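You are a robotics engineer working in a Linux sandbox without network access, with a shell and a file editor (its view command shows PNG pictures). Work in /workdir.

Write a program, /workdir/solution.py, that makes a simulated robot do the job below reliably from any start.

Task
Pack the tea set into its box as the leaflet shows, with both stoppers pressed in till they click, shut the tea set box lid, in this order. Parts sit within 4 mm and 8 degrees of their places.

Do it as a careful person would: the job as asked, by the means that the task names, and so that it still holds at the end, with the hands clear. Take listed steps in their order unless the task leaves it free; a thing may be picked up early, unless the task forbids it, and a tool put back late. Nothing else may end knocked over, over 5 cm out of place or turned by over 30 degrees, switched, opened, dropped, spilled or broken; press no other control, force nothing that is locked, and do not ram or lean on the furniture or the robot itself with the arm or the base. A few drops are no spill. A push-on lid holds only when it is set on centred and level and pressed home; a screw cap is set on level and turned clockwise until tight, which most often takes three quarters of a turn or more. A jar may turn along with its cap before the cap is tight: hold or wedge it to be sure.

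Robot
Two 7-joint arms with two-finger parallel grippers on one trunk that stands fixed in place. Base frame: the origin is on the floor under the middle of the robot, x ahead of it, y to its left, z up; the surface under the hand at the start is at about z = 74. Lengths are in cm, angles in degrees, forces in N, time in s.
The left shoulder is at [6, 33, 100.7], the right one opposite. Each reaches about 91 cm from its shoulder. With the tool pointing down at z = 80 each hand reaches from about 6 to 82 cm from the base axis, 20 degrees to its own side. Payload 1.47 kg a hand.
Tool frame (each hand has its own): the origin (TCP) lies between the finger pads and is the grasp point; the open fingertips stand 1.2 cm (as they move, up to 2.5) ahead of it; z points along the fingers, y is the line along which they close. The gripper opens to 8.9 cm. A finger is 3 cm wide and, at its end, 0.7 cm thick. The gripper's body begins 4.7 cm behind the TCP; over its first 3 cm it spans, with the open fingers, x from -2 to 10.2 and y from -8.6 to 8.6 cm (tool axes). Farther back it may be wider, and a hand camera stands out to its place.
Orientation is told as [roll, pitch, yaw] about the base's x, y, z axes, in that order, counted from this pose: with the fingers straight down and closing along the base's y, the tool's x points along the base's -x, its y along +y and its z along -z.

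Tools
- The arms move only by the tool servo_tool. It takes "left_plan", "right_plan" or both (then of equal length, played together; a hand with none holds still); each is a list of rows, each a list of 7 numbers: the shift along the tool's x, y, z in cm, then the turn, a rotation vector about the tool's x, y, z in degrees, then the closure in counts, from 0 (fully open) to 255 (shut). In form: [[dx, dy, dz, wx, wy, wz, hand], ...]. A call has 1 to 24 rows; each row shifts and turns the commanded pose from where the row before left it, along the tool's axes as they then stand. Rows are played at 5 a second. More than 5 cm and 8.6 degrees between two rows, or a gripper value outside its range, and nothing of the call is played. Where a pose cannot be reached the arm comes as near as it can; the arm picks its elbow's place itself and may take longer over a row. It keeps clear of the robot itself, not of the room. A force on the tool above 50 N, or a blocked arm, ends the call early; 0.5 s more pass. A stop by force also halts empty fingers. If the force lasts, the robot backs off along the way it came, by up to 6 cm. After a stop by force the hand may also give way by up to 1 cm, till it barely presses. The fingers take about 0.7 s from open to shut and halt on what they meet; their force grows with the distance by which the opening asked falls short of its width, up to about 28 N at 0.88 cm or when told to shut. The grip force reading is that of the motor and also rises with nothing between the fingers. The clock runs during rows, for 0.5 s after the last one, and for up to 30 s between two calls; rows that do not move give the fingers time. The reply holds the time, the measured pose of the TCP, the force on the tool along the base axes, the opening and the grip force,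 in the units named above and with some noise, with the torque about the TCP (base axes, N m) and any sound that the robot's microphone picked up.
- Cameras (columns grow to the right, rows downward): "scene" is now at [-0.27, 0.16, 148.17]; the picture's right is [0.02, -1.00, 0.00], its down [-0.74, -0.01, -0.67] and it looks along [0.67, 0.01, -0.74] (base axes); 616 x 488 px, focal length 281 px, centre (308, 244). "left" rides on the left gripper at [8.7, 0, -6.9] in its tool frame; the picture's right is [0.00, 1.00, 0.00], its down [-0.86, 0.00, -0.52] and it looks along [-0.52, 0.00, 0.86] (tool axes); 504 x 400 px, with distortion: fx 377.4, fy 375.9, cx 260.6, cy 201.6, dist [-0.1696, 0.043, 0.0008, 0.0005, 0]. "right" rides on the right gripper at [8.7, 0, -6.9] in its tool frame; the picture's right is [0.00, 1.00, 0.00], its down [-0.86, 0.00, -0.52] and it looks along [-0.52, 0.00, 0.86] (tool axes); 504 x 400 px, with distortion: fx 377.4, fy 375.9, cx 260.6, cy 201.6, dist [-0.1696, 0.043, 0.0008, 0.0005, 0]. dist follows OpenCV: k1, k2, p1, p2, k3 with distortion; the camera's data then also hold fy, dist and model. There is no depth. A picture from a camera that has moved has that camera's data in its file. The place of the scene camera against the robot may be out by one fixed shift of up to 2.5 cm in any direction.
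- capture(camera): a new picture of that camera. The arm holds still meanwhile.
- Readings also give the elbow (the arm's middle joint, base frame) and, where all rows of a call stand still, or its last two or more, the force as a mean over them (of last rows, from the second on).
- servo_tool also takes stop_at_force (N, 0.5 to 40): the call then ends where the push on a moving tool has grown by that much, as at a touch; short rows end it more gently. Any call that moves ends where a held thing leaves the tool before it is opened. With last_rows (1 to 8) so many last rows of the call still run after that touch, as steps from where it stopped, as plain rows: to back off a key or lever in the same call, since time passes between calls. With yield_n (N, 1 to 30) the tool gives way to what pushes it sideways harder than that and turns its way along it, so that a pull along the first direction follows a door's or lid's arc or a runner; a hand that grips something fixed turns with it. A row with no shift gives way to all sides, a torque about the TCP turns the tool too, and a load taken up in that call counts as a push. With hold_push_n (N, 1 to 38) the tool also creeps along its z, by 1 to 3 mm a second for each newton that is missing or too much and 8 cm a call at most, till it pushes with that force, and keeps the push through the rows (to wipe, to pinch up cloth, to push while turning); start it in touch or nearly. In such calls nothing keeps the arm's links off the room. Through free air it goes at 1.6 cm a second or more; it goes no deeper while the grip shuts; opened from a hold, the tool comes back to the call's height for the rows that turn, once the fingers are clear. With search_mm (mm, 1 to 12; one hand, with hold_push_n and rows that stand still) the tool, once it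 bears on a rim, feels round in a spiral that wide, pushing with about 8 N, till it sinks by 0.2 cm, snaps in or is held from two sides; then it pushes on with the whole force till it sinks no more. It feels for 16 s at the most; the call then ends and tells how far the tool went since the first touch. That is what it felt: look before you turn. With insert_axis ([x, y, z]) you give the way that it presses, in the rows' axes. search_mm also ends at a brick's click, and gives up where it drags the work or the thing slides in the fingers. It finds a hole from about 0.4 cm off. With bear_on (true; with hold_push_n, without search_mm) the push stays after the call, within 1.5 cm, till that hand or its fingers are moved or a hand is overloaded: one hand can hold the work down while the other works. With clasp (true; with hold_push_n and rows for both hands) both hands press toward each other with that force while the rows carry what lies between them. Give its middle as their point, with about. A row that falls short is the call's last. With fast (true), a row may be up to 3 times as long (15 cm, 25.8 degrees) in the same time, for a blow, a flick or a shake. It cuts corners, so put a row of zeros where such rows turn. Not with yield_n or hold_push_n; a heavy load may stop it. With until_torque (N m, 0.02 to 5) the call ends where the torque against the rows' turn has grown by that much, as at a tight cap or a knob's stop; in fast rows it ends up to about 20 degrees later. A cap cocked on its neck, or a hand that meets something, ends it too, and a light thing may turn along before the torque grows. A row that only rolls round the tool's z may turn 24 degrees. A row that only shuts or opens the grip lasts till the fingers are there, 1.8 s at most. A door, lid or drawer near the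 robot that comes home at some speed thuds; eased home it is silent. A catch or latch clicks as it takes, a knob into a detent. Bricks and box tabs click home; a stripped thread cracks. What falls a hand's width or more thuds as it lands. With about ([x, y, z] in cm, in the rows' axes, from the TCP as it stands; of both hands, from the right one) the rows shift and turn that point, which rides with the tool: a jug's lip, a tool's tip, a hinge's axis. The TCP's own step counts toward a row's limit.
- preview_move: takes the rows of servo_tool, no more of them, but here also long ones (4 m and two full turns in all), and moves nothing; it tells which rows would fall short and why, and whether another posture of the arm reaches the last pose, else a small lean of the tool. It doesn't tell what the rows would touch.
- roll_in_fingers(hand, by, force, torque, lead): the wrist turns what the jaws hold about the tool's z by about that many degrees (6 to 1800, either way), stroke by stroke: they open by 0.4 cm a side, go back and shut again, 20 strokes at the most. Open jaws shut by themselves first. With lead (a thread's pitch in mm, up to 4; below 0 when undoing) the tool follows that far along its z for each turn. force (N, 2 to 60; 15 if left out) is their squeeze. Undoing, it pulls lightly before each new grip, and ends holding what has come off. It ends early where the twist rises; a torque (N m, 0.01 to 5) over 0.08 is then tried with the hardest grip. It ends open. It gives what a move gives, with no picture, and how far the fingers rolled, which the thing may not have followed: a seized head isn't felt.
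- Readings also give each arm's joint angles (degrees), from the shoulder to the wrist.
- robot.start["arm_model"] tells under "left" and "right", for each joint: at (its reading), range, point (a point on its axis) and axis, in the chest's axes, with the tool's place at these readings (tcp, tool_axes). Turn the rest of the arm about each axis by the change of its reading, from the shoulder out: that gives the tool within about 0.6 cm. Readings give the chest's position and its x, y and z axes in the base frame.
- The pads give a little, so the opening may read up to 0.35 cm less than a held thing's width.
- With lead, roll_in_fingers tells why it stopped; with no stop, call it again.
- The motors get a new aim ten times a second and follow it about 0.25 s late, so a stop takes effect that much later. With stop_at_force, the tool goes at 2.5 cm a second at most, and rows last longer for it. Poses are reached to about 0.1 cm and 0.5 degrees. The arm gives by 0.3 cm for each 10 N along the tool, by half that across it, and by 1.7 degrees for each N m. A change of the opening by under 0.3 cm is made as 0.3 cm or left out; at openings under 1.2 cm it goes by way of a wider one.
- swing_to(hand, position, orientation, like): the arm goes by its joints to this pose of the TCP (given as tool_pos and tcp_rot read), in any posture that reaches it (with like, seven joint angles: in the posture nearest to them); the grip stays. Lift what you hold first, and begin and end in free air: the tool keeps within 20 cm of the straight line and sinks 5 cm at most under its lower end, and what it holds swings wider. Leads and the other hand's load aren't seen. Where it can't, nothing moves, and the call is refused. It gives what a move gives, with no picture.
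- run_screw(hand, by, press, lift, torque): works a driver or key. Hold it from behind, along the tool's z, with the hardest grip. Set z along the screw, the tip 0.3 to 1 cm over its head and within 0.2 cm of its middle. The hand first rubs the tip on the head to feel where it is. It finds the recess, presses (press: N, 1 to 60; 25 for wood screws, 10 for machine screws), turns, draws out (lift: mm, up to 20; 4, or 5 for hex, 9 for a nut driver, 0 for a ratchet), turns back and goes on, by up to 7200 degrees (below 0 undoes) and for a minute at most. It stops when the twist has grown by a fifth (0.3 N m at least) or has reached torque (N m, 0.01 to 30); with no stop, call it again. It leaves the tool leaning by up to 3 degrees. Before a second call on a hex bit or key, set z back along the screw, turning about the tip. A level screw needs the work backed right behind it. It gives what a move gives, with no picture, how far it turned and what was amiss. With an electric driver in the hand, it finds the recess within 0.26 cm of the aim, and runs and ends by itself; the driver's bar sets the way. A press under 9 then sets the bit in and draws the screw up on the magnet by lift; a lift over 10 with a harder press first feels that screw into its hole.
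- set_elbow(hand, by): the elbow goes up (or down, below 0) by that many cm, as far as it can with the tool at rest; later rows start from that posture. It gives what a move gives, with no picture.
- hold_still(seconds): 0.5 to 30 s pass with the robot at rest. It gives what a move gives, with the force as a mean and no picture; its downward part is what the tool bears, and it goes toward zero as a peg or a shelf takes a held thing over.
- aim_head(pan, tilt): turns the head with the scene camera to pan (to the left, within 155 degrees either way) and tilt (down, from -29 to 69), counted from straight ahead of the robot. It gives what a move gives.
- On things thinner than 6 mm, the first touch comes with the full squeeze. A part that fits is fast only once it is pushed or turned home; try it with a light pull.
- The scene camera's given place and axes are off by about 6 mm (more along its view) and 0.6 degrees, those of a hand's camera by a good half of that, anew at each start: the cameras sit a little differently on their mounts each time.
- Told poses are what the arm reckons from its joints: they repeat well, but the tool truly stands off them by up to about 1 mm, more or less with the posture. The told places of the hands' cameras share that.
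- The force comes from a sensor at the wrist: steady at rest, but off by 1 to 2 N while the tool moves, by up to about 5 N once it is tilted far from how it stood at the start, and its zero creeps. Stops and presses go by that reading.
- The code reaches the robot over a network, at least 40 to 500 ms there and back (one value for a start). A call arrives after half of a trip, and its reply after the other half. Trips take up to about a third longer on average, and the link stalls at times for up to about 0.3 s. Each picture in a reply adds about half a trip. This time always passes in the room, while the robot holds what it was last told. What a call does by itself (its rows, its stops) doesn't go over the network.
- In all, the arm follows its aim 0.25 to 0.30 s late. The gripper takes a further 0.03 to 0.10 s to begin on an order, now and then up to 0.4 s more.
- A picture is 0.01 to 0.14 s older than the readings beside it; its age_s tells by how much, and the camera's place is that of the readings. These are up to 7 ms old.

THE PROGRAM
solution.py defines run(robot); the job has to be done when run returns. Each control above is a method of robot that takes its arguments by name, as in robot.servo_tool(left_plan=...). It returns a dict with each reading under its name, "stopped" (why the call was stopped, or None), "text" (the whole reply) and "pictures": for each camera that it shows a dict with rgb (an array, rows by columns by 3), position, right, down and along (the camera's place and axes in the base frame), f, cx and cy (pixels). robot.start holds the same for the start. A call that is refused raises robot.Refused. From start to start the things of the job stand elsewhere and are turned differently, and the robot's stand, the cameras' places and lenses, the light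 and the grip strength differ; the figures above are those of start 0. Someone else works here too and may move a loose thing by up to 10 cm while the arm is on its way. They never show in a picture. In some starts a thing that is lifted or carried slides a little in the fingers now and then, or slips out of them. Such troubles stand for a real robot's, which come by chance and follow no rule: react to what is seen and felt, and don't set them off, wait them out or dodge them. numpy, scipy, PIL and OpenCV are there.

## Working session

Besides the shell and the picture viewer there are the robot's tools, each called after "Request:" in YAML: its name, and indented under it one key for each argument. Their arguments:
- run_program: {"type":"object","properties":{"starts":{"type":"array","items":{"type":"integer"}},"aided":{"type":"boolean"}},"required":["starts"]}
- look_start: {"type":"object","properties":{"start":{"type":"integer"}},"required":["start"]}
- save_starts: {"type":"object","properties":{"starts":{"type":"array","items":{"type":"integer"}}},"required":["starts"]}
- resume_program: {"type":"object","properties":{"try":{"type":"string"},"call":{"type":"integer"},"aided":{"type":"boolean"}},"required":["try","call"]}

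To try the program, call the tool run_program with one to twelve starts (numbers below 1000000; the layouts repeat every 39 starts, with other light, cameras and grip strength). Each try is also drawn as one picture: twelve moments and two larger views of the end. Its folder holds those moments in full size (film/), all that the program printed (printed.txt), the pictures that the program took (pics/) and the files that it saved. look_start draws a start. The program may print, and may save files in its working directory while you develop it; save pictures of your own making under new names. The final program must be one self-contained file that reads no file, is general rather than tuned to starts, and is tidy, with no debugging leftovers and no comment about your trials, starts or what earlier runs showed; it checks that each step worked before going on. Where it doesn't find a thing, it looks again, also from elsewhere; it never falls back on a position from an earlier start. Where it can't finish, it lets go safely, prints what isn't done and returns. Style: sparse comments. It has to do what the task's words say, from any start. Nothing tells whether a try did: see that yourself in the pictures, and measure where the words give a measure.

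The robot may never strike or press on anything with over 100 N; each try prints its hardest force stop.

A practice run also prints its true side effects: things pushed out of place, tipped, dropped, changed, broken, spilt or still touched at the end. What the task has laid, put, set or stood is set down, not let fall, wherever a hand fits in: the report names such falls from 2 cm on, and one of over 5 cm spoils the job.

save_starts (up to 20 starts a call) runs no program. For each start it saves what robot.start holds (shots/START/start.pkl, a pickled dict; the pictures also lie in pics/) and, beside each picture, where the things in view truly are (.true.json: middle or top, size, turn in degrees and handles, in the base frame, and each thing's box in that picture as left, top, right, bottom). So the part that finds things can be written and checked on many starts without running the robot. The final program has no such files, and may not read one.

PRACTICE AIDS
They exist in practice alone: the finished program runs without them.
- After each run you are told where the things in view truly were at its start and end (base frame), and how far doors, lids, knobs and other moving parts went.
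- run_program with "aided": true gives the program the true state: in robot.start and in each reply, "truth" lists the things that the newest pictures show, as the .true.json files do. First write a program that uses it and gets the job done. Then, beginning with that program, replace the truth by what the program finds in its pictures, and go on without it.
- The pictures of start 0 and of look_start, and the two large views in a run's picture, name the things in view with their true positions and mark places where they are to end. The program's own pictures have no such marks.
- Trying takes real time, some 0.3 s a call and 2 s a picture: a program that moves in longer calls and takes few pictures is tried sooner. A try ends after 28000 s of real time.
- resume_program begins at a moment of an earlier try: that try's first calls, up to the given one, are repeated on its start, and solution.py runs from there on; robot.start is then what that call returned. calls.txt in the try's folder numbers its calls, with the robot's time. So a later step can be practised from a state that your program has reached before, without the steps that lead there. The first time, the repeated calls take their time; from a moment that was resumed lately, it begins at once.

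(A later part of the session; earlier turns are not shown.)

View /workdir/start0/pics/000_scene.png

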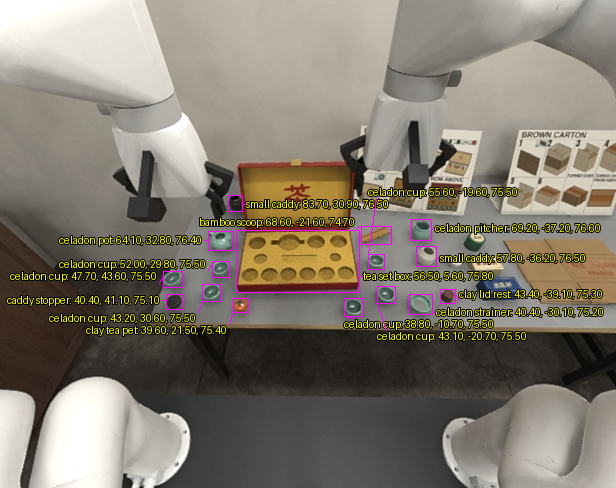

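```bash
cd /workdir; cat dev/data.py dev/tdet.py dev/mk.py dev/lay2.py dev/cam.py; cat dev/ba2.py; ls runs; cat dev/exp_common.py
```

```text
import pickle,glob,cv2,numpy as np
from lay2 import layout
STARTS=[0,7,27,8,10,12,15,19,21,23,31,32,33,34,25]
def survey(s):
    f=glob.glob(f'/workdir/runs/01[01]_start{s}/log.pkl')[0]
    out,st=pickle.load(open(f,'rb'))
    for o in out: o[3]['rgb']=cv2.imdecode(o[3]['rgb'],1)
    return out,st
KIND={'celadon pot':'pot','celadon pot lid':'pot lid','celadon pitcher':'pitcher','celadon strainer':'strainer','celadon cup':'cup','clay tea pet':'pet','clay lid rest':'rest','bamboo scoop':'scoop'}
def parts(s):
    T=layout(s);out=[]
    for base in ('caddy','stopper'):
        L=sorted([t for t in T if t['name'].endswith(base)],key=lambda t:-t['centre'][1])
        for t in L:
            out.append((('black ' if (t is L[0] if len(L)==2 else t['centre'][1]>T[0]['centre'][1]) else 'white ')+base,t))
    out+=[(KIND[t['name']],t) for t in T if t['name'] in KIND]
    return T[0],out
import sys,time
from data import *
exec(''.join(open('../src/'+f).read() for f in ('a_models.py','b_arm.py','c_vision.py','d_world.py')))
np.set_printoptions(precision=2,suppress=True,linewidth=170)
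NAME={'pet':'tea pet','rest':'lid rest'}
def views(s):
    out,st=survey(s);box,P=parts(s);B=frame([*box['centre'][:2],74],box['yaw']);V=[];bal={}
    for tag,h,rd,pic,tr in sorted(out,key=lambda o:o[0]!='box'):
        if h=='scene': continue
        if h not in bal:
            v=View(pic);ring=apply(B,outline(rectangle(-22,22,-15,11,0),1)[:,0]);bal[h]=np.nanmedian(v.sample(v.project(ring)),0)[:2]
        v=View(pic,bal[h]);v.solids=box_solids(B,108)
        T=frame(rd[h+'_tool_pos']);T[:3,:3]=Rotation.from_euler('xyz',rd[h+'_tcp_rot'],degrees=True).as_matrix()@DOWN
        fb=finger_balls(rd[h+'_opening']);v.cover_balls(apply(T,fb[:,:3]),fb[:,3]+.45);v.rgb=pic['rgb'];v.tag=h+' '+tag;V.append(v)
    return V,[(NAME.get(k,k),t) for k,t in P],B
if __name__=='__main__':
  import collections
  SC=collections.defaultdict(list)
  for s in map(int,sys.argv[1:]) if sys.argv[1:] else STARTS:
    V,P,B=views(s);hit=collections.Counter();t0=time.time();bad=[]
    for i,v in enumerate(V):
        for opt,share,kind in detect(v):
            sc,pose=opt[kind];d=[np.hypot(*(pose[:2,3]-t['centre'][:2])) for k,t in P];j=int(np.argmin(d))
            if d[j]<1.5 and P[j][0]==kind.name:
                hit[j]+=1;row=[sc,max([o[0] for k,o in opt.items() if k is not kind]+[0]),d[j]]
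                if kind.period:
                    T,c=turn_of(v,kind,pose) if len(kind.marks) else (pose,1);e=abs(wrap(yaw_of(T)-P[j][1]['yaw'],kind.period));SC[kind.name+(' yaw ok' if e<10 else ' yaw bad')].append([c,e])
                SC[kind.name].append(row)
            else: bad.append('%d:%s%.2f@%.0f,%.0f%s'%(i,kind.name,sc,*pose[:2,3],'='+P[j][0] if d[j]<1.5 else ''))
    print(s,'%.1fs'%(time.time()-t0),'missed',[(P[j][0],P[j][1]['centre'][:2]) for j in range(len(P)) if not hit[j]],bad)
  for k,v in sorted(SC.items()): print('%-18s %3d'%(k,len(v)),*np.percentile(v,[5,50,95],axis=0).T)
import sys,cv2,numpy as np,glob
# usage: mk.py rundir cols scale idx...   (idx into sorted list of non-000 pics)
d=sys.argv[1];cols=int(sys.argv[2]);sc=float(sys.argv[3])
fs=sorted(glob.glob(f'/workdir/runs/{d}*/pics/*.png'),key=lambda f:(int(f.split('/')[-1].split('_')[0]),f))
fs=[f for f in fs if not f.split('/')[-1].startswith('000')]
idx=[]
for a in sys.argv[4:]:
    if ':' in a: x,y=a.split(':'); idx+=list(range(int(x),min(int(y),len(fs))))
    else: idx.append(int(a))
ims=[]
for i in idx:
    im=cv2.imread(fs[i])
    if 'scene' not in fs[i]: im=im[::-1,::-1]
    im=cv2.resize(im,(int(504*sc),int(400*sc)),interpolation=cv2.INTER_CUBIC if sc>1 else cv2.INTER_AREA)
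    cv2.putText(im,f"{i}:"+fs[i].split('/')[-1][:-4],(5,20),0,0.6,(0,0,255),2); ims.append(im)
while len(ims)%cols: ims.append(np.zeros_like(ims[0]))
cv2.imwrite('/workdir/dev/v.png',np.vstack([np.hstack(ims[i:i+cols]) for i in range(0,len(ims),cols)]))
print(len(fs))
import pickle,glob,numpy as np,collections
from lay import things
need={'celadon pot':1,'celadon pot lid':1,'celadon pitcher':1,'celadon strainer':1,'small caddy':2,'celadon cup':6,'clay tea pet':1,'clay lid rest':1,'bamboo scoop':1,'caddy stopper':2}
def layout(s):
    T=things(s)
    for s2 in (s+39,s+78):
        if glob.glob(f'/workdir/shots/{s2}'): T+=things(s2)
    for f in glob.glob(f'/workdir/runs/01[0-4]_start{s}/log.pkl'):
        for o in pickle.load(open(f,'rb'))[0]: T+=o[4]
    out=[]
    for t in T:
        if 'size' in t and not any(o['name']==t['name'] and np.hypot(*np.subtract(o['centre'],t['centre'])[:2])<1 for o in out): out.append(t)
    return out
if __name__=='__main__':
    names=set()
    for s in range(39):
        T=layout(s);c=collections.Counter(t['name'] for t in T);names|=set(c)
        print(s,T[0]['centre'][0],[(k[-7:],v-c[k]) for k,v in need.items() if c[k]!=v],end=' | ')
    print(names)
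import numpy as np, cv2, json
class Cam:
    def __init__(s,d,rgb=None):
        s.rgb=d.get('rgb') if rgb is None else rgb
        s.p=np.array(d['position'],float)
        R=np.array([d['right'],d['down'],d['along']],float).T
        u,_,vt=np.linalg.svd(R); s.R=u@vt
        s.K=np.array([[d['f'],0,d['cx']],[0,d.get('fy',d['f']),d['cy']],[0,0,1]],float)
        s.dist=np.array(d.get('dist',[0]*5),float)
    def proj(s,P):
        P=np.asarray(P,float); c=(P-s.p)@s.R
        x=c[...,0]/c[...,2]; y=c[...,1]/c[...,2]; r2=x*x+y*y
        k1,k2,p1,p2,k3=s.dist; f=1+r2*(k1+r2*(k2+r2*k3))
        xd=x*f+2*p1*x*y+p2*(r2+2*x*x); yd=y*f+p1*(r2+2*y*y)+2*p2*x*y
        return np.stack([s.K[0,0]*xd+s.K[0,2],s.K[1,1]*yd+s.K[1,2]],-1)
    def ray(s,uv):
        uv=np.asarray(uv,float); n=cv2.undistortPoints(uv.reshape(-1,1,2),s.K,s.dist).reshape(-1,2)
        return (np.c_[n,np.ones(len(n))]@s.R.T).reshape(uv.shape[:-1]+(3,))
    def at(s,uv,z):
        d=s.ray(uv); return s.p+d*((z-s.p[2])/d[...,2])[...,None]
def load(path):
    return Cam(json.load(open(path+'.json')),cv2.imread(path+'.png')[...,::-1].copy())
def tri(cs,uvs):
    A=np.zeros((3,3));b=np.zeros(3)
    for c,uv in zip(cs,uvs):
        d=c.ray(uv);d/=np.linalg.norm(d);M=np.eye(3)-np.outer(d,d);A+=M;b+=M@c.p
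    return np.linalg.solve(A,b)
import sys;W_=float(sys.argv[1])
import pickle,numpy as np,cv2
from cam import *
from scipy.spatial.transform import Rotation as Rot
from scipy.optimize import least_squares
from scipy.ndimage import map_coordinates,gaussian_filter1d
np.set_printoptions(precision=3,suppress=True,linewidth=170)
L=[l for l in pickle.load(open('/workdir/runs/007_start0/log.pkl','rb')) if l[0]=='box']
circ=np.array([[-14.5+5.8*i,-7.03,2.45] for i in range(6)]+[[-13.55,5.95,2.82],[-2.9,5.95,3.7],[6.09,5.95,2.98],[13.55,5.95,2.82],[-11.86,-.87,2.14],[11.9,-.9,1.8]])
rect=np.array([-5.05,6.14,-2.9,.32,-8.96,2.25,4.93,6.97])
def model(circ,rect):
    P=[];N=[]
    for i,(x,y,r) in enumerate(circ):
        a=np.arange(40)*np.pi/20
        if i==7: a=a[np.abs(np.sin(a))>0.4]
        n=np.c_[np.cos(a),np.sin(a)];P.append([x,y]+r*n);N.append(n)
    x0,x1,y0,y1,s0,s1,t0,t1=rect
    def seg(a,b,n,k):
        t=np.linspace(0.1,0.9,k)[:,None];P.append(np.array(a)*(1-t)+np.array(b)*t);N.append(np.tile(n,(k,1)))
    seg((x0,y0),(x1,y0),(0,-1),20);seg((x0,y1),(x1,y1),(0,1),20);seg((x0,y0),(x0,y1),(-1,0),8);seg((x1,y0),(x1,y1),(1,0),8)
    seg((s0,t0),(s0,t1),(-1,0),6);seg((s1,t0),(s1,t1),(1,0),6)
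    seg((s0,t0),(-6.8,t0),(0,-1),6);seg((s0,t1),(-6.8,t1),(0,1),6)
    return np.vstack(P),np.vstack(N)
def corr(c,d):
    k=Cam.__new__(Cam);k.__dict__=dict(c.__dict__);k.p=c.p+c.R@d[:3]+d[6:9];k.R=c.R@Rot.from_rotvec(d[3:6],degrees=True).as_matrix();k.K=c.K.copy();k.K[0,0]*=1+d[9]/100;k.K[1,1]*=1+d[9]/100;k.K[0,2]+=d[10];k.K[1,2]+=d[11];k.dist=c.dist+np.r_[d[12]/100,0,0,0,0];return k
cams=[(0 if l[1]=='left' else 1,Cam(l[3])) for l in L]
def world(b,P):
    a=np.radians(b[2]);return np.c_[b[0]+P[:,0]*np.cos(a)-P[:,1]*np.sin(a),b[1]+P[:,0]*np.sin(a)+P[:,1]*np.cos(a),np.full(len(P),b[3])]
def unpack(x): return x[:4],x[4:30].reshape(2,13),x[30:66].reshape(12,3),x[66:74]
x=np.r_[56.5,5.6,-88,77.4,np.zeros(26),circ.ravel(),rect]
x0=x.copy()
for span in (14,8,4,3,3):
    b,D,C,Rc=unpack(x);P,N=model(C,Rc);obs=[]
    for h,c in cams:
        k=corr(c,D[h]);u=k.proj(world(b,P));tg=k.proj(world(b,P+0.01*np.c_[-N[:,1],N[:,0]]))-u
        n=np.c_[tg[:,1],-tg[:,0]];n/=np.linalg.norm(n,axis=1)[:,None];n*=np.sign((n*(k.proj(world(b,P+0.01*N))-u)).sum(1))[:,None]
        t=np.arange(-span-2,span+2.01,.25);S=u[:,None]+n[:,None]*t[:,None]
        im=c.rgb.astype(float);g=im[...,0]+im[...,1]
        v=map_coordinates(g,[S[...,1],S[...,0]],order=1,cval=np.nan)
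        d=gaussian_filter1d(v,3,axis=1,order=1)[:,8:-8]*4;ok=np.isfinite(d).all(1);d=np.nan_to_num(d)
        j=d.argmax(1);ok&=(j>0)&(j<d.shape[1]-1)&(d.max(1)>6)&(np.nanmin(v,axis=1)>70)
        obs.append((ok,u+n*t[8:-8][j][:,None],n))
    def res(x,split=False):
        b,D,C,Rc=unpack(x);P,N=model(C,Rc);W=world(b,P)
        r=[((corr(c,D[h]).proj(W[ok])-o[ok])*n[ok]).sum(1) for (h,c),(ok,o,n) in zip(cams,obs)]
        if split: return r
        pr=np.r_[C[:6,0].mean(),C[:6,1].mean()+7.03,C[0,1]-C[5,1]]*1e3
        return np.r_[np.concatenate(r),pr,(x-x0)[30:]*(30 if span>5 else .1),D[0,6:9]*100,D[:,9:].ravel()*W_]
    x=least_squares(res,x,loss='cauchy',f_scale=span/5).x
b,D,C,Rc=unpack(x);print(b,D,C,Rc,sep='\n')
print(np.array([np.median(np.abs(r)) for r in res(x,True)]))
for (h,c),(ok,o,n),l in zip(cams,obs,L):
    P,N=model(C,Rc);k=corr(c,D[h])
    s=least_squares(lambda e:((k.proj(world(b+np.r_[e[:3],e[3]],P[ok]))-o[ok])*n[ok]).sum(1),np.zeros(4),loss='cauchy',f_scale=.5)
    print(h,l[2][l[1]+'_tool_pos'],l[2][l[1]+'_tcp_rot'],s.x,np.median(np.abs(s.fun)).round(2))
pickle.dump((b,D),open('cal0.pkl','wb'))
002_start1
004_start0
005_start0
007_start0
008_start24
009_start24
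009_start27
010_start0
010_start27
010_start7
011_start10
011_start12
011_start15
011_start19
011_start21
011_start23
011_start25
011_start31
011_start32
011_start33
011_start34
011_start8
012_start27
013_start27
014_start27
015_start27
np.set_printoptions(precision=2,suppress=True,linewidth=170)
LOG=[]
def show(b,h,tag=''):
    r=b.st; print(tag,r['clock'],r[h+'_tool_pos'],r[h+'_tcp_rot'],r[h+'_joint angles'],r[h+'_wrist_force'],r[h+'_opening'],r['stopped'])
def swing(b,K,h,p,yaw,tilt=0,pref=0.):
    R=tool_rot(yaw,tilt); k=K[h]; P=np.array([p],float)
    q,e=k.ik(P,R[None],k.seed(P,R[None]),25,np.radians(pref))
    print('want',p,yaw,tilt,np.degrees(q[0]),e)
    try:
        b.st=b.r.swing_to(hand=h,position=list(map(float,p)),orientation=list(map(float,rpy_of(R))),like=list(map(float,np.degrees(q[0]))))
    except b.r.Refused as e: print('refused',e)
    show(b,h,'got')
    return R
def cap(b,h,tag):
    r=b.cap(h); LOG.append((tag,h,{k:v for k,v in b.st.items() if k.startswith(h)},r['pictures'][h]))
TIP=lambda w:np.interp(w,[0,1.88,3.68,5.4,7.2,8.88],[2.45,2.52,2.45,2.21,1.8,1.21])
CNT=lambda w:float(np.clip(255*(1-w/8.88),0,255))
def view(b,K,o,tgt,d,yaw,tilt,tag):
    R=tool_rot(yaw,tilt); cam=np.array(tgt)-R@np.array([-.517,0,.856])*d
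    swing(b,K,o,cam-R@np.array([8.7,0,-6.9]),yaw,tilt); cap(b,o,tag)
```

```bash
cd /workdir; python3 dev/mk.py 011_start31 4 0.8 0:12; cat runs/011_start31/calls.txt | head -40; cat dev/lib0.py
```

```text
13
1 2.9 s swing_to
2 5.8 s swing_to
3 5.9 s capture
4 8.7 s aim_head
5 8.7 s capture
6 8.9 s capture
7 9.0 s capture
8 10.5 s swing_to
9 10.6 s capture
10 12.3 s swing_to
11 12.3 s capture
12 14.4 s swing_to
13 14.5 s capture
14 18.5 s swing_to
15 18.6 s capture
16 22.5 s swing_to
17 22.5 s capture
18 24.2 s swing_to
19 24.3 s capture
20 27.3 s swing_to
21 27.3 s capture
22 29.8 s swing_to
23 29.9 s capture
24 32.6 s swing_to
25 32.7 s capture
import numpy as np, cv2, pickle, time
from scipy.spatial.transform import Rotation as Rot
R0=np.diag([-1.,1,-1])
def rot_of(rpy): return Rot.from_euler('xyz',rpy,degrees=True).as_matrix()@R0
class B:
    def __init__(s,robot):
        s.r=robot; s.st=robot.start; s.grip={'left':0,'right':0}
    def pose(s,h): return np.array(s.st[h+'_tool_pos'],float), rot_of(s.st[h+'_tcp_rot'])
    def rows(s,h,p,R,step=4.5,ang=8.0,grip=None):
        p0,Ra=s.pose(h); p=np.array(p,float)
        rv=Rot.from_matrix(Ra.T@R).as_rotvec(degrees=True)
        n=max(1,int(np.ceil(max(np.linalg.norm(p-p0)/step,np.linalg.norm(rv)/ang))))
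        out=[];Rc=Ra
        g=s.grip[h] if grip is None else grip
        for i in range(n):
            out.append([*(Rc.T@(p-p0)/n),*(rv/n),g]); Rc=Rc@Rot.from_rotvec(rv/n,degrees=True).as_matrix()
        s.grip[h]=g
        return [[float(v) for v in r] for r in out]
    def move(s,h,p,R,step=4.5,grip=None,**k):
        rows=s.rows(h,p,R,step,grip=grip)
        for i in range(0,len(rows),24):
            s.st=s.r.servo_tool(**{h+'_plan':rows[i:i+24]},**k)
            if s.st['stopped']: print('STOP',s.st['stopped']);break
        return s.st
    def cap(s,c):
        s.st2=s.r.capture(camera=c); return s.st2
```

View /workdir/dev/v.png

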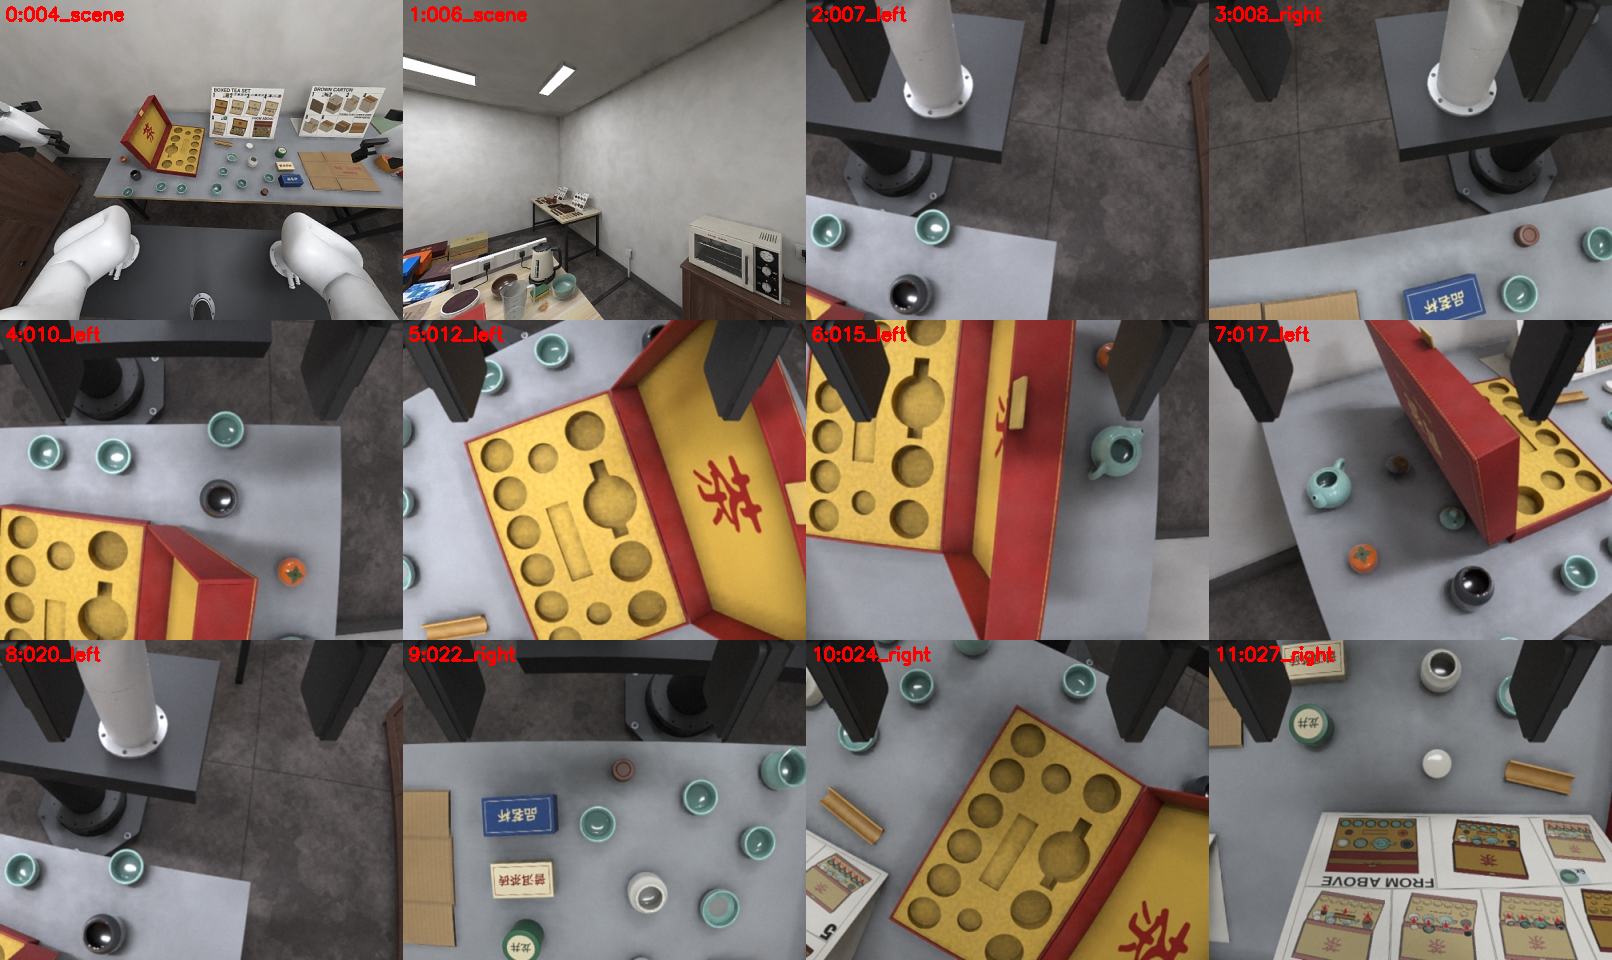

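```bash
cd /workdir/dev; cat > /tmp/l.py <<'E'
import sys;sys.path.insert(0,'/workdir/dev')
from lay2 import *
import collections
names=collections.Counter()
for s in range(39):
    T=layout(s)
    for t in T: names[t['name']]+=1
    L=[t for t in T if 'leaf' in t['name'] or 'card' in t['name']]
    P=np.array([t['centre'] for t in T if t['name'] in need])
    print(s,T[0]['centre'][:2],round(T[0]['yaw']),'x',P[:,0].min(),P[:,0].max(),'y',P[:,1].min(),P[:,1].max(),[(t['centre'][:2],round(t['yaw'])) for t in L])
print(names)
E
python3 /tmp/l.py
cat > /tmp/o.py <<'E'
import sys;sys.path.insert(0,'/workdir/dev')
from data import *
from cam import Cam
ims=[]
for s in STARTS:
    out,st=survey(s);p=[o for o in out if o[1]=='scene'][0][3];c=Cam(p)
    X,Y=np.meshgrid(np.arange(150,10,-.5),np.arange(90,-110,-.5),indexing='ij')
    uv=c.proj(np.dstack([X,Y,X*0+74])).astype(np.float32)
    im=cv2.remap(p['rgb'][...,::-1].copy(),uv,None,1);cv2.putText(im,str(s),(5,20),0,.7,(0,0,255),2)
    cv2.line(im,(0,100),(30,100),(0,0,255));cv2.line(im,(0,240),(30,240),(0,0,255));ims.append(im)
ims.append(0*im)
cv2.imwrite('/workdir/dev/v.png',np.vstack([np.hstack(ims[i:i+4]) for i in range(0,16,4)]))
E
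python3 /tmp/o.py
```

```text
0 [56.5, 5.6] -88 x 38.8 83.7 y -39.1 43.6 []
1 [45.1, -5.3] -90 x 28.5 67.0 y -52.3 30.4 []
2 [46.8, -1.5] -91 x 29.5 65.6 y -47.5 35.9 []
3 [70.0, 4.5] -94 x 48.0 86.0 y -40.8 43.2 []
4 [66.1, -5.8] -91 x 49.2 86.5 y -51.6 36.6 []
5 [63.7, 9.3] -91 x 42.0 79.8 y -37.1 44.6 []
6 [55.0, -1.0] -90 x 36.9 80.2 y -44.4 37.7 []
7 [59.7, 6.1] 91 x 33.0 75.6 y -37.9 43.6 []
8 [61.1, -1.0] 6 x 30.0 64.9 y -43.2 33.2 [([81.6, -38.0], -89)]
9 [57.5, 14.1] -84 x 38.3 79.5 y -34.0 49.6 []
10 [51.8, 8.2] -91 x 40.0 81.2 y -40.0 46.4 [([92.3, -30.1], -91)]
11 [65.5, 3.0] -95 x 43.3 77.6 y -39.4 40.2 []
12 [54.8, -5.7] -91 x 37.9 81.4 y -53.7 33.7 [([89.8, -46.4], -92)]
13 [58.4, -3.2] -88 x 40.9 75.3 y -49.7 35.6 []
14 [60.0, 14.0] -90 x 43.2 81.3 y -30.5 49.8 []
15 [71.9, 11.3] 1 x 34.3 72.3 y -45.4 40.5 [([84.4, -41.7], -87)]
16 [50.0, -1.0] -90 x 31.8 70.6 y -41.9 36.4 []
17 [59.1, 8.8] -86 x 33.8 70.1 y -37.4 46.8 []
18 [69.5, 8.0] -88 x 28.5 72.0 y -37.3 41.0 []
19 [58.6, 5.0] 175 x 35.1 70.1 y -37.8 45.1 [([86.0, -38.4], -93)]
20 [56.2, 6.4] -175 x 38.8 82.6 y -40.4 45.6 []
21 [46.8, 7.6] -88 x 25.7 73.2 y -40.1 43.2 [([82.0, -36.0], -89)]
22 [45.8, -6.7] -89 x 29.1 73.1 y -53.0 30.8 []
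23 [45.4, 9.2] -89 x 28.1 69.3 y -38.5 47.9 [([80.8, -26.3], -91)]
24 [62.7, 1.0] -85 x 24.5 61.3 y -44.8 34.2 []
25 [60.0, 4.0] -90 x 42.8 88.2 y -41.6 41.2 []
26 [72.0, -0.9] -91 x 41.3 74.7 y -44.8 39.6 []
27 [43.8, 7.7] -86 x 23.1 68.4 y -38.8 49.0 []
28 [45.9, -6.6] -93 x 29.1 64.9 y -51.8 32.0 []
29 [50.0, -1.0] -90 x 33.2 73.7 y -46.2 35.7 []
30 [58.1, -1.0] -95 x 39.8 73.7 y -48.4 37.5 []
31 [60.9, 14.5] -6 x 30.7 66.9 y -33.6 48.7 [([82.0, -22.9], -91)]
32 [55.0, 9.0] -90 x 35.9 79.6 y -33.5 48.1 [([92.2, -28.4], -93)]
33 [63.2, -2.1] -95 x 41.5 81.6 y -55.1 32.6 [([92.9, -50.7], -90)]
34 [50.7, 14.1] -90 x 33.6 75.9 y -32.6 54.4 [([86.5, -22.7], -93)]
35 [50.3, 13.2] -92 x 33.1 75.9 y -34.1 48.6 []
36 [60.0, 14.0] -90 x 40.9 84.8 y -33.9 53.7 []
37 [69.0, 10.2] -93 x 49.5 85.1 y -34.9 47.3 []
38 [58.8, -8.5] -89 x 39.7 75.2 y -53.6 31.7 []
Counter({'celadon cup': 234, 'small caddy': 78, 'tea set box': 39, 'celadon pot': 39, 'celadon pitcher': 39, 'celadon strainer': 39, 'clay tea pet': 39, 'clay lid rest': 39, 'bamboo scoop': 39, 'celadon pot lid': 38, 'caddy stopper': 25, 'leaflet': 11, 'cup box': 10, 'tea brick': 10, 'sample tin': 10})
```

View /workdir/dev/v.png

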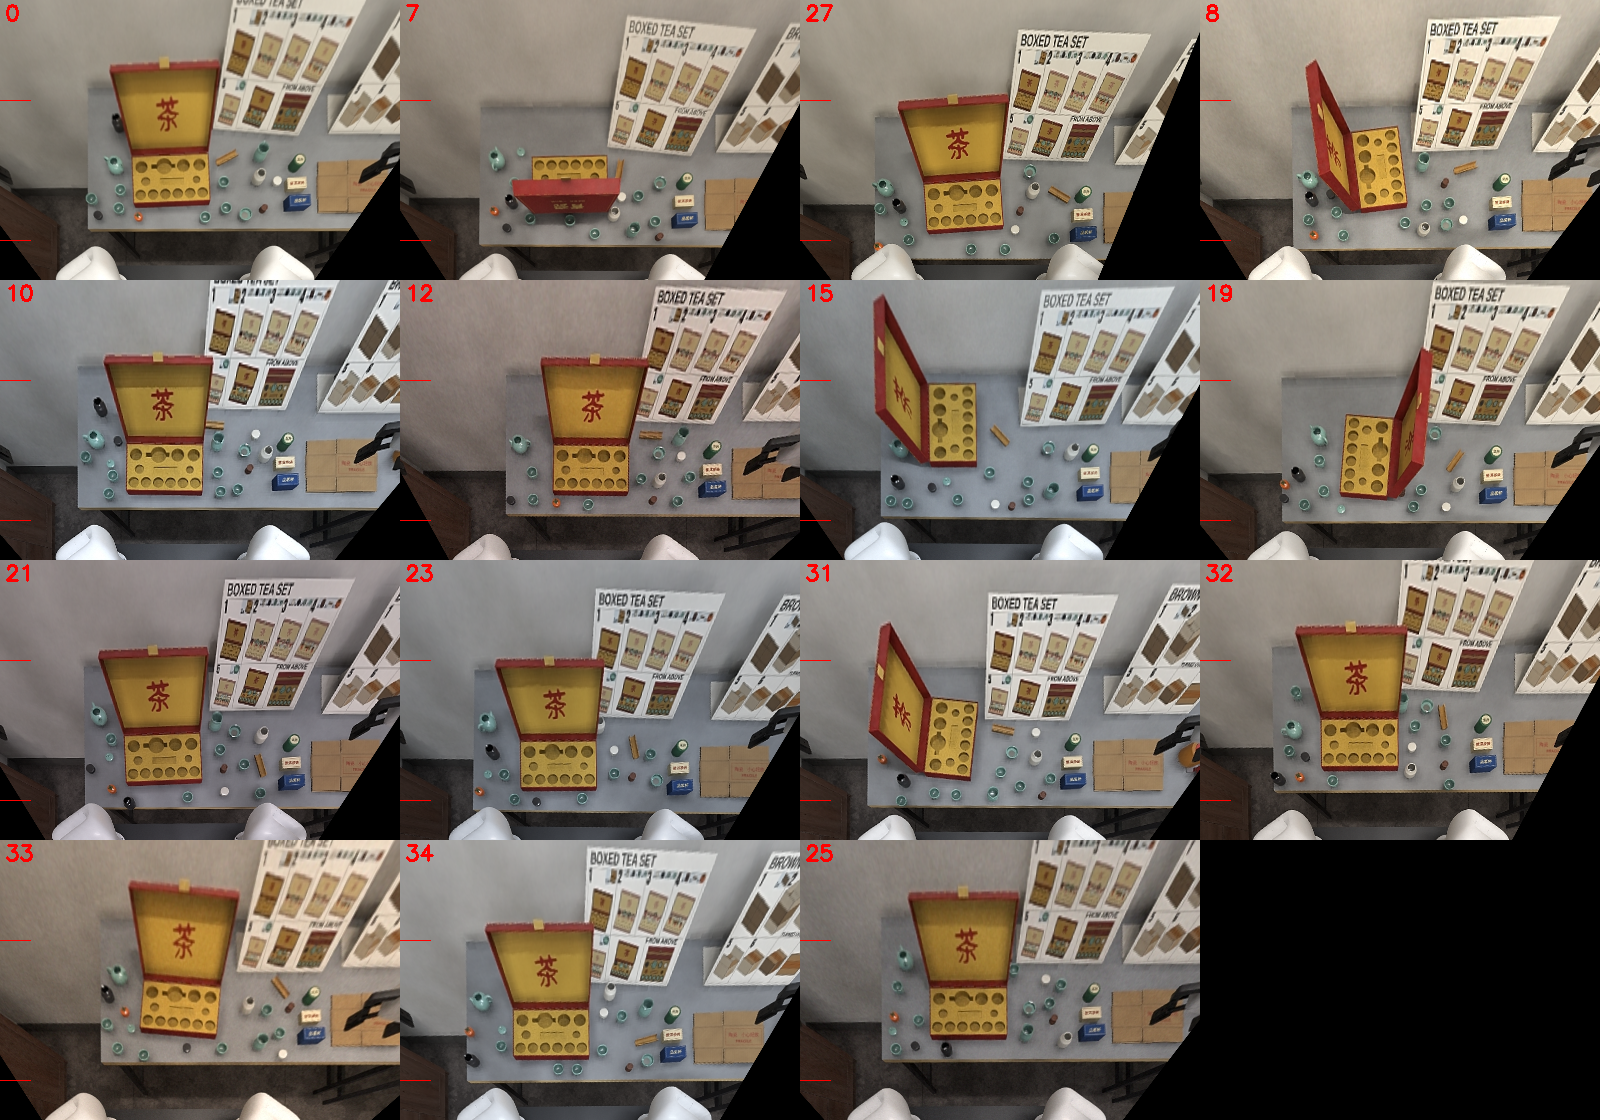

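```bash
cd /workdir; cat > src/d_scene.py <<'E'


# ---------------------------------------------------------------- the scene from the head

def box_solids(box, angle):
    lid, length, wall = lid_frame(box, angle), 2 * HALF_Y, 0.45
    across, deep = (-HALF_X, HALF_X), (0, LID_DEPTH)
    return [cuboid(box, across, (-HALF_Y, HALF_Y), (0, FOAM - 0.02)),
            cuboid(lid, across, (0, length), (LID_DEPTH - wall, LID_DEPTH)),
            cuboid(lid, across, (0, wall), deep), cuboid(lid, across, (length - wall, length), deep),
            cuboid(lid, (-HALF_X, wall - HALF_X), (0, length), deep),
            cuboid(lid, (HALF_X - wall, HALF_X), (0, length), deep)]


def box_corners(box, angle):
    return (apply(box, grid((-HALF_X, HALF_X), (-HALF_Y, HALF_Y), (0, RIM))),
            apply(lid_frame(box, angle), grid((-HALF_X, HALF_X), (0, 2 * HALF_Y), (0, LID_DEPTH))))


def find_box(view):
    """The pose at which the open box best covers the picture's red and yellow, and how well."""
    tone = view.tone
    mask = ((tone[..., 0] < -0.45) | (tone[..., 1] > 0.5)) & (tone[..., 2] > 3.4)
    labels, count = ndimage.label(ndimage.binary_opening(mask, iterations=2))
    yellow = np.bincount(labels[tone[..., 1] > 0.6], minlength=count + 2)[1:]
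    red = np.bincount(labels[tone[..., 0] < -0.6], minlength=count + 2)[1:]
    mask = ndimage.binary_fill_holes(labels == np.minimum(yellow, red).argmax() + 1)
    if not mask.any():
        return frame(), 0.0
    middle = view.point_at(np.argwhere(mask).mean(0)[::-1], TABLE + 8)[0]

    def mismatch(x):
        drawn = np.zeros(mask.shape, np.uint8)
        for corners in box_corners(frame((x[0], x[1], TABLE), x[2]), LID_OPEN):
            view.paint(corners, drawn)
        return -np.count_nonzero(mask & drawn) / np.count_nonzero(mask | drawn)

    seeds = [np.array([middle[0] + 7 * sin(a), middle[1] - 7 * cos(a), a]) for a in range(0, 360, 30)]
    best = min((minimize(mismatch, x, method='Nelder-Mead',
                         options=dict(initial_simplex=x + np.diag([4, 4, 12, 0])[:, :3], xatol=0.1, fatol=0.002))
                for x in seeds), key=lambda result: result.fun)
    return frame((*best.x[:2], TABLE), best.x[2]), -best.fun


def find_leaflet(view, box):
    """The standing leaflet beside the box: origin under its ridge, y toward its back."""
    width, depth, height = LEAFLET
    edges = outline([(-width, -depth, 0), (width, -depth, 0), (width, 0, height), (-width, 0, height)], 2)
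    best = np.array([box[0, 3] + 30, box[1, 3], -90])
    for steps in ((np.arange(-25, 26, 1.5), np.arange(-62, 63, 1.5), (-4, 0, 4)), [np.arange(-3, 3.1, 0.5)] * 3):
        options = best + grid(*steps)
        pixels, normals = on_screen(view, edges, np.array([frame((x, y, TABLE), a) for x, y, a in options]))
        inside, outside = view.sample(pixels - 2.5 * normals), view.sample(pixels + 2.5 * normals)
        step = np.clip(inside[..., 2] - outside[..., 2], -0.05, 0.15) * (norm(inside[..., :2]) < 0.15)
        best = options[np.nan_to_num(step).mean(1).argmax()]
    return frame((*best[:2], TABLE), best[2])


def find_table(view, box):
    """Where the table ends toward the robot and on the left."""
    def darkening(points, shape):
        light = np.nanmedian(view.sample(view.project(points))[:, 2].reshape(shape), 1)
        return np.nan_to_num(light[:-4] - light[4:]).argmax() + 2

    xs, ys = np.arange(box[0, 3] - 10, 12, -0.5), np.arange(box[1, 3] + 22, box[1, 3] + 65, 0.5)
    front = xs[darkening(grid(xs, np.linspace(-40, 35, 40), [TABLE]), (-1, 40))]
    left = ys[darkening(grid(ys, front + np.linspace(2, 25, 20), [TABLE])[:, [1, 0, 2]], (-1, 20))]
    return front, left
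E
python3 - <<'E'
import re
p='/workdir/src/a_models.py';s=open(p).read()
s=s.replace("LID_DEPTH, LID_OPEN, TAB_WIDTH = 4.5, 108, 3.2\n","LID_DEPTH, LID_OPEN, TAB_WIDTH = 4.5, 108, 3.2\nLEAFLET = (21, 9.65, 26.5)      # half its width, half its depth, its height\n")
open(p,'w').write(s)
E
rm src/d_world.py
cat > dev/load.py <<'E'
import glob
SRC=''.join(open(f).read() for f in sorted(glob.glob('/workdir/src/*.py')))
open('/tmp/sol_all.py','w').write(SRC)
import sys;sys.path.insert(0,'/tmp')
from sol_all import *
np.set_printoptions(precision=2,suppress=True,linewidth=170)
E
cat > dev/tscene.py <<'E'
from load import *
from data import *
import time,pickle
for s in range(39):
    if s in STARTS: p=[o for o in survey(s)[0] if o[1]=='scene'][0][3]
    else: p=pickle.load(open(f'/workdir/shots/{s}/start.pkl','rb'))['pictures']['scene']
    T=layout(s);t0=time.time();v=View(p);v=View(p,np.median(v.tone[...,:2],(0,1)));B,q=find_box(v);L=find_leaflet(v,B);tb=find_table(v,B)
    lt=[t for t in T if t['name']=='leaflet']
    print(s,'P' if s in STARTS else ' ','%.2f'%q,B[:2,3]-T[0]['centre'][:2],'%.1f'%wrap(yaw_of(B)-T[0]['yaw']),L[:2,3],'%.0f'%yaw_of(L),(L[:2,3]-lt[0]['centre'][:2],round(yaw_of(L)-lt[0]['yaw'])) if lt else '',np.array(tb),'%.1f'%(L[0,3]-tb[0]),'%.1fs'%(time.time()-t0))
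E
cd dev; python3 tscene.py
```

```text
0 P 0.96 [ 1.65 -1.19] -0.2 [ 94.15 -38.09] -96  [34.65 45.91] 59.5 0.7s
1   0.98 [2.69 0.82] -0.1 [ 83.79 -48.48] -91  [25.79 39.02] 58.0 0.7s
2   0.96 [ 2.4 -0.5] 0.4 [ 79.7 -38.5] -88  [26.2 42.5] 53.5 0.6s
3   0.93 [0.27 1.86] -0.2 [124.27  56.36] -97  [43.27 49.36] 81.0 0.6s
4   0.90 [ 2.13 -0.04] -0.6 [109.73  37.66] -92  [44.73 38.16] 65.0 0.6s
5   0.87 [1.65 2.04] -0.3 [105.85  54.34] -96  [38.85 54.84] 67.0 0.6s
6   0.93 [-0.57 -0.12] 0.1 [ 96.93 -49.12] -89  [32.43 42.38] 64.5 0.6s
7 P 0.93 [-1.93 -0.85] -0.5 [ 84.27 -35.25] -96  [27.27 50.25] 57.0 0.6s
8 P 0.96 [2.02 1.8 ] 1.6 [ 84.12 -35.7 ] -89 (array([2.52, 2.3 ]), 0) [25.12 43.3 ] 59.0 0.6s
9   0.80 [ 2.86 -0.32] -0.6 [ 92.86 -31.22] -91  [35.86 56.78] 57.0 0.6s
10 P 0.94 [ 2.21 -1.04] 0.8 [ 94.51 -30.34] -92 (array([ 2.21, -0.24]), 0) [35.51 51.16] 59.0 0.5s
11   0.94 [2.29 1.68] -0.8 [118.29 -48.32] -96  [39.29 49.68] 79.0 0.6s
12 P 0.93 [-1.32  0.47] 0.5 [ 89.98 -47.73] -84 (array([ 0.18, -1.33]), 8) [32.48 36.77] 57.5 0.6s
13   0.95 [0.28 0.91] 0.2 [ 94.18 -53.29] -86  [33.18 43.71] 61.0 0.6s
14   0.80 [0.74 1.82] 0.4 [84.24 58.82] -84  [38.74 59.32] 45.5 0.6s
15 P 0.97 [3.17 2.18] -0.2 [ 87.57 -40.02] -88 (array([3.17, 1.68]), -2) [30.57 49.98] 57.0 0.6s
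16   0.96 [0.69 0.6 ] 0.9 [63.19 54.6 ] -84  [28.69 43.6 ] 34.5 0.6s
17   0.82 [ 0.8  -0.39] -0.1 [ 82.4  -33.59] -96  [28.9  51.41] 53.5 0.6s
18   0.82 [1.25 0.57] 1.1 [106.75 -41.43] -88  [24.75 47.57] 82.0 0.6s
19 P 0.97 [0.38 1.08] 0.1 [ 95.98 -48.42] -90 (array([  9.98, -10.02]), 2) [28.98 48.58] 67.0 0.5s
20   0.95 [ 0.27 -0.68] -0.5 [107.97  62.22] -83  [33.47 46.72] 74.5 0.5s
21 P 0.96 [2.2  0.59] -0.4 [ 85.   -34.81] -89 (array([3.  , 1.19]), 0) [26.   47.19] 59.0 0.5s
22   0.94 [ 1.91 -1.39] 0.3 [ 83.21 -51.09] -91  [25.71 35.91] 57.5 0.5s
23 P 0.94 [0.63 1.54] -0.8 [ 86.53 -26.26] -93 (array([5.73, 0.04]), -2) [24.03 53.24] 62.5 0.5s
24   0.88 [ 0.23 -1.42] -0.6 [ 76.43 -47.92] -94  [18.93 40.58] 57.5 0.6s
25 P 0.94 [1.62 1.64] -0.4 [ 98.12 -38.86] -93  [39.62 49.14] 58.5 0.6s
26   0.91 [-1.92  0.84] 0.6 [ 94.08 -41.06] -90  [36.58 43.44] 57.5 0.6s
27 P 0.97 [1.72 0.21] -0.3 [ 80.02 -32.59] -92  [20.52 52.41] 59.5 0.6s
28   0.93 [ 0.65 -1.18] 1.7 [ 80.05 -50.28] -87  [24.55 35.72] 55.5 0.6s
29   0.88 [ 0.61 -1.18] -0.5 [106.11  42.32] -88  [29.11 40.82] 77.0 0.6s
30   0.92 [-0.93 -0.4 ] -0.5 [114.67  44.6 ] -89  [32.67 41.6 ] 82.0 0.6s
31 P 0.92 [-1.65 -0.47] 1.3 [ 79.25 -22.47] -90 (array([-2.75,  0.43]), 2) [26.75 56.03] 52.5 0.5s
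32 P 0.96 [1.01 1.07] -0.1 [ 93.51 -26.93] -92 (array([1.31, 1.47]), 1) [34.01 53.07] 59.5 0.6s
33 P 0.94 [0.26 2.  ] -0.2 [ 92.46 -48.1 ] -90 (array([-0.44,  2.6 ]), 0) [37.96 39.4 ] 54.5 0.5s
34 P 0.92 [0.9  0.14] -0.2 [ 88.1  -21.76] -94 (array([1.6 , 0.94]), -1) [29.1  56.24] 59.0 0.5s
35   0.87 [ 0.75 -0.8 ] -0.0 [ 88.05 -29.1 ] -92  [29.05 56.4 ] 59.0 0.5s
36   0.89 [1.43 0.45] -0.2 [ 90.43 -19.05] -90  [39.43 55.95] 51.0 0.5s
37   0.88 [-1.08  1.32] -0.9 [91.42 50.52] -90  [41.92 53.52] 49.5 0.5s
38   0.81 [-0.46  1.7 ] 2.1 [ 90.84 -47.8 ] -90  [32.84 38.7 ] 58.0 0.5s/tmp/sol_all.py:727: RuntimeWarning: All-NaN slice encountered
  light = np.nanmedian(view.sample(view.project(points))[:, 2].reshape(shape), 1)
```

```bash
cd /workdir; python3 - <<'E'
p='/workdir/src/d_scene.py';s=open(p).read()
a=s.index('def find_leaflet');
s=s[:a]+'''def find_table(view, box):
    """Where the table ends toward the robot and on the left."""
    def darkening(points, columns):
        light = np.median(view.sample(view.project(points), outside=0)[:, 2].reshape(-1, columns), 1)
        return ((light[:-4] - light[4:]) * (light[4:] > 0)).argmax() + 2

    xs, ys = np.arange(box[0, 3] - 10, 12, -0.5), np.arange(box[1, 3] + 22, box[1, 3] + 65, 0.5)
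    front = xs[darkening(grid(xs, np.linspace(-40, 35, 40), [TABLE]), 40)]
    return front, ys[darkening(grid(ys, front + np.linspace(2, 25, 20), [TABLE])[:, [1, 0, 2]], 20)]


def find_leaflet(view, box, back):
    """The leaflet that stands along the table's back: origin under its ridge, y toward the wall."""
    width, depth, height = LEAFLET
    edges = outline([(-width, -depth, 0), (width, -depth, 0), (width, 0, height), (-width, 0, height)], 2)
    best = np.array([back - depth - 2.5, box[1, 3], -90])
    for steps in ((np.arange(-4, 4.1), np.arange(-62, 63), (-3, 0, 3)), [np.arange(-1.5, 1.6, 0.5)] * 3):
        options = best + grid(*steps)
        poses = np.array([frame((x, y, TABLE), a) for x, y, a in options])
        pixels, normals = on_screen(view, edges, poses)
        inside, outside = view.sample(pixels - 2 * normals), view.sample(pixels + 2 * normals)
        paper = np.maximum(inside[..., 2], view.sample(pixels - 3.5 * normals)[..., 2])
        step = np.clip(paper - outside[..., 2], -0.05, 0.12) * (norm(inside[..., :2]) < 0.15)
        step[(norm(inside[..., :2]) > 0.4) | (norm(outside[..., :2]) > 0.4)] = 0.03
        best = options[np.nan_to_num(step).mean(1).argmax()]
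    return frame((*best[:2], TABLE), best[2])
'''
open(p,'w').write(s)
p='/workdir/src/a_models.py';s=open(p).read()
s=s.replace("TABLE = 74.0\n","TABLE, TABLE_DEPTH = 74.0, 70.0\n")
open(p,'w').write(s)
E
cd dev; cat > tscene.py <<'E'
from load import *
from data import *
import time,pickle
for s in STARTS:
    p=[o for o in survey(s)[0] if o[1]=='scene'][0][3]
    T=layout(s);t0=time.time();v=View(p);v=View(p,np.median(v.tone[...,:2],(0,1)));B,q=find_box(v)
    v.pose[:2,3]+=T[0]['centre'][:2]-B[:2,3];B[:2,3]=T[0]['centre'][:2]
    tb=find_table(v,B);L=find_leaflet(v,B,tb[0]+70)
    lt=[t for t in T if t['name']=='leaflet']
    print(s,L[:2,3],'%.0f'%yaw_of(L),(L[:2,3]-lt[0]['centre'][:2],round(yaw_of(L)-lt[0]['yaw'])) if lt else '',np.array(tb),'%.1f'%(L[0,3]-tb[0]),'%.1fs'%(time.time()-t0))
E
python3 tscene.py
```

```text
0 [ 92.35 -37.4 ] -94  [33.  47.1] 59.3 0.4s
7 [ 85.55 -33.9 ] -94  [29.2 51.1] 56.3 0.4s
27 [ 78.65 -32.8 ] -92  [18.8 52.2] 59.8 0.4s
8 [ 82.95 -38.5 ] -88 (array([ 1.35, -0.5 ]), 0) [23.1 41.5] 59.8 0.4s
10 [ 93.15 -30.3 ] -92 (array([ 0.85, -0.2 ]), -2) [33.3 52.2] 59.8 0.4s
12 [ 90.15 -46.2 ] -92 (array([0.35, 0.2 ]), 0) [33.8 36.3] 56.3 0.4s
15 [ 84.25 -42.2 ] -88 (array([-0.15, -0.5 ]), -2) [27.4 47.8] 56.8 0.4s
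19 [ 85.45 -38.  ] -92 (array([-0.55,  0.4 ]), 2) [28.6 47.5] 56.8 0.4s
21 [ 82.65 -35.4 ] -88 (array([0.65, 0.6 ]), 0) [23.8 46.6] 58.8 0.4s
23 [ 85.75 -27.8 ] -93 (array([ 4.95, -1.5 ]), -2) [23.4 51.7] 62.4 0.4s
31 [ 86.25 -23.5 ] -92 (array([ 4.25, -0.6 ]), -1) [28.4 56.5] 57.9 0.4s
32 [ 93.85 -29.  ] -94 (array([ 1.65, -0.6 ]), -2) [33. 52.] 60.8 0.4s
33 [ 91.55 -50.6 ] -92 (array([-1.35,  0.1 ]), -2) [37.7 37.4] 53.8 0.4s
34 [ 87.05 -22.9 ] -92 (array([ 0.55, -0.2 ]), 0) [28.2 56.1] 58.8 0.4s
25 [ 96.85 -41.  ] -92  [38.  47.5] 58.8 0.4s
```

```bash
cd /workdir/dev; cat > /tmp/o.py <<'E'
import sys;sys.path.insert(0,'/workdir/dev')
from load import *
from data import *
ims=[]
for s in (23,31,8):
    p=[o for o in survey(s)[0] if o[1]=='scene'][0][3]
    T=layout(s);v=View(p);v=View(p,np.median(v.tone[...,:2],(0,1)));B,q=find_box(v)
    v.pose[:2,3]+=T[0]['centre'][:2]-B[:2,3];B[:2,3]=T[0]['centre'][:2]
    tb=find_table(v,B);L=find_leaflet(v,B,tb[0]+70)
    lt=[t for t in T if t['name']=='leaflet'][0];print(lt)
    im=cv2.resize(p['rgb'][...,::-1],None,fx=3,fy=3,interpolation=cv2.INTER_CUBIC)
    w,d,h=LEAFLET
    for F,c in ((L,(0,0,255)),(frame((*lt['centre'][:2],74),lt['yaw']),(0,255,0))):
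        u=(v.project(apply(F,[(-w,-d,0),(w,-d,0),(w,0,h),(-w,0,h)]))*3+1).astype(np.int32);cv2.polylines(im,[u],True,c,1)
    m=u.mean(0).astype(int);ims.append(im[m[1]-170:m[1]+170,m[0]-260:m[0]+260])
cv2.imwrite('/workdir/dev/v.png',np.hstack(ims))
E
python3 /tmp/o.py
```

```text
{'name': 'leaflet', 'centre': [80.8, -26.3, 87.3], 'size': [42.0, 19.3, 26.5], 'yaw': -91.0, 'tilt': 0, 'foot_top_z': [74.0, 100.5]}
{'name': 'leaflet', 'centre': [82.0, -22.9, 87.3], 'size': [42.0, 19.3, 26.5], 'yaw': -91.0, 'tilt': 0, 'foot_top_z': [74.0, 100.5]}
{'name': 'leaflet', 'centre': [81.6, -38.0, 87.3], 'size': [42.0, 19.3, 26.5], 'yaw': -89.0, 'tilt': 0, 'foot_top_z': [74.0, 100.5]}
```

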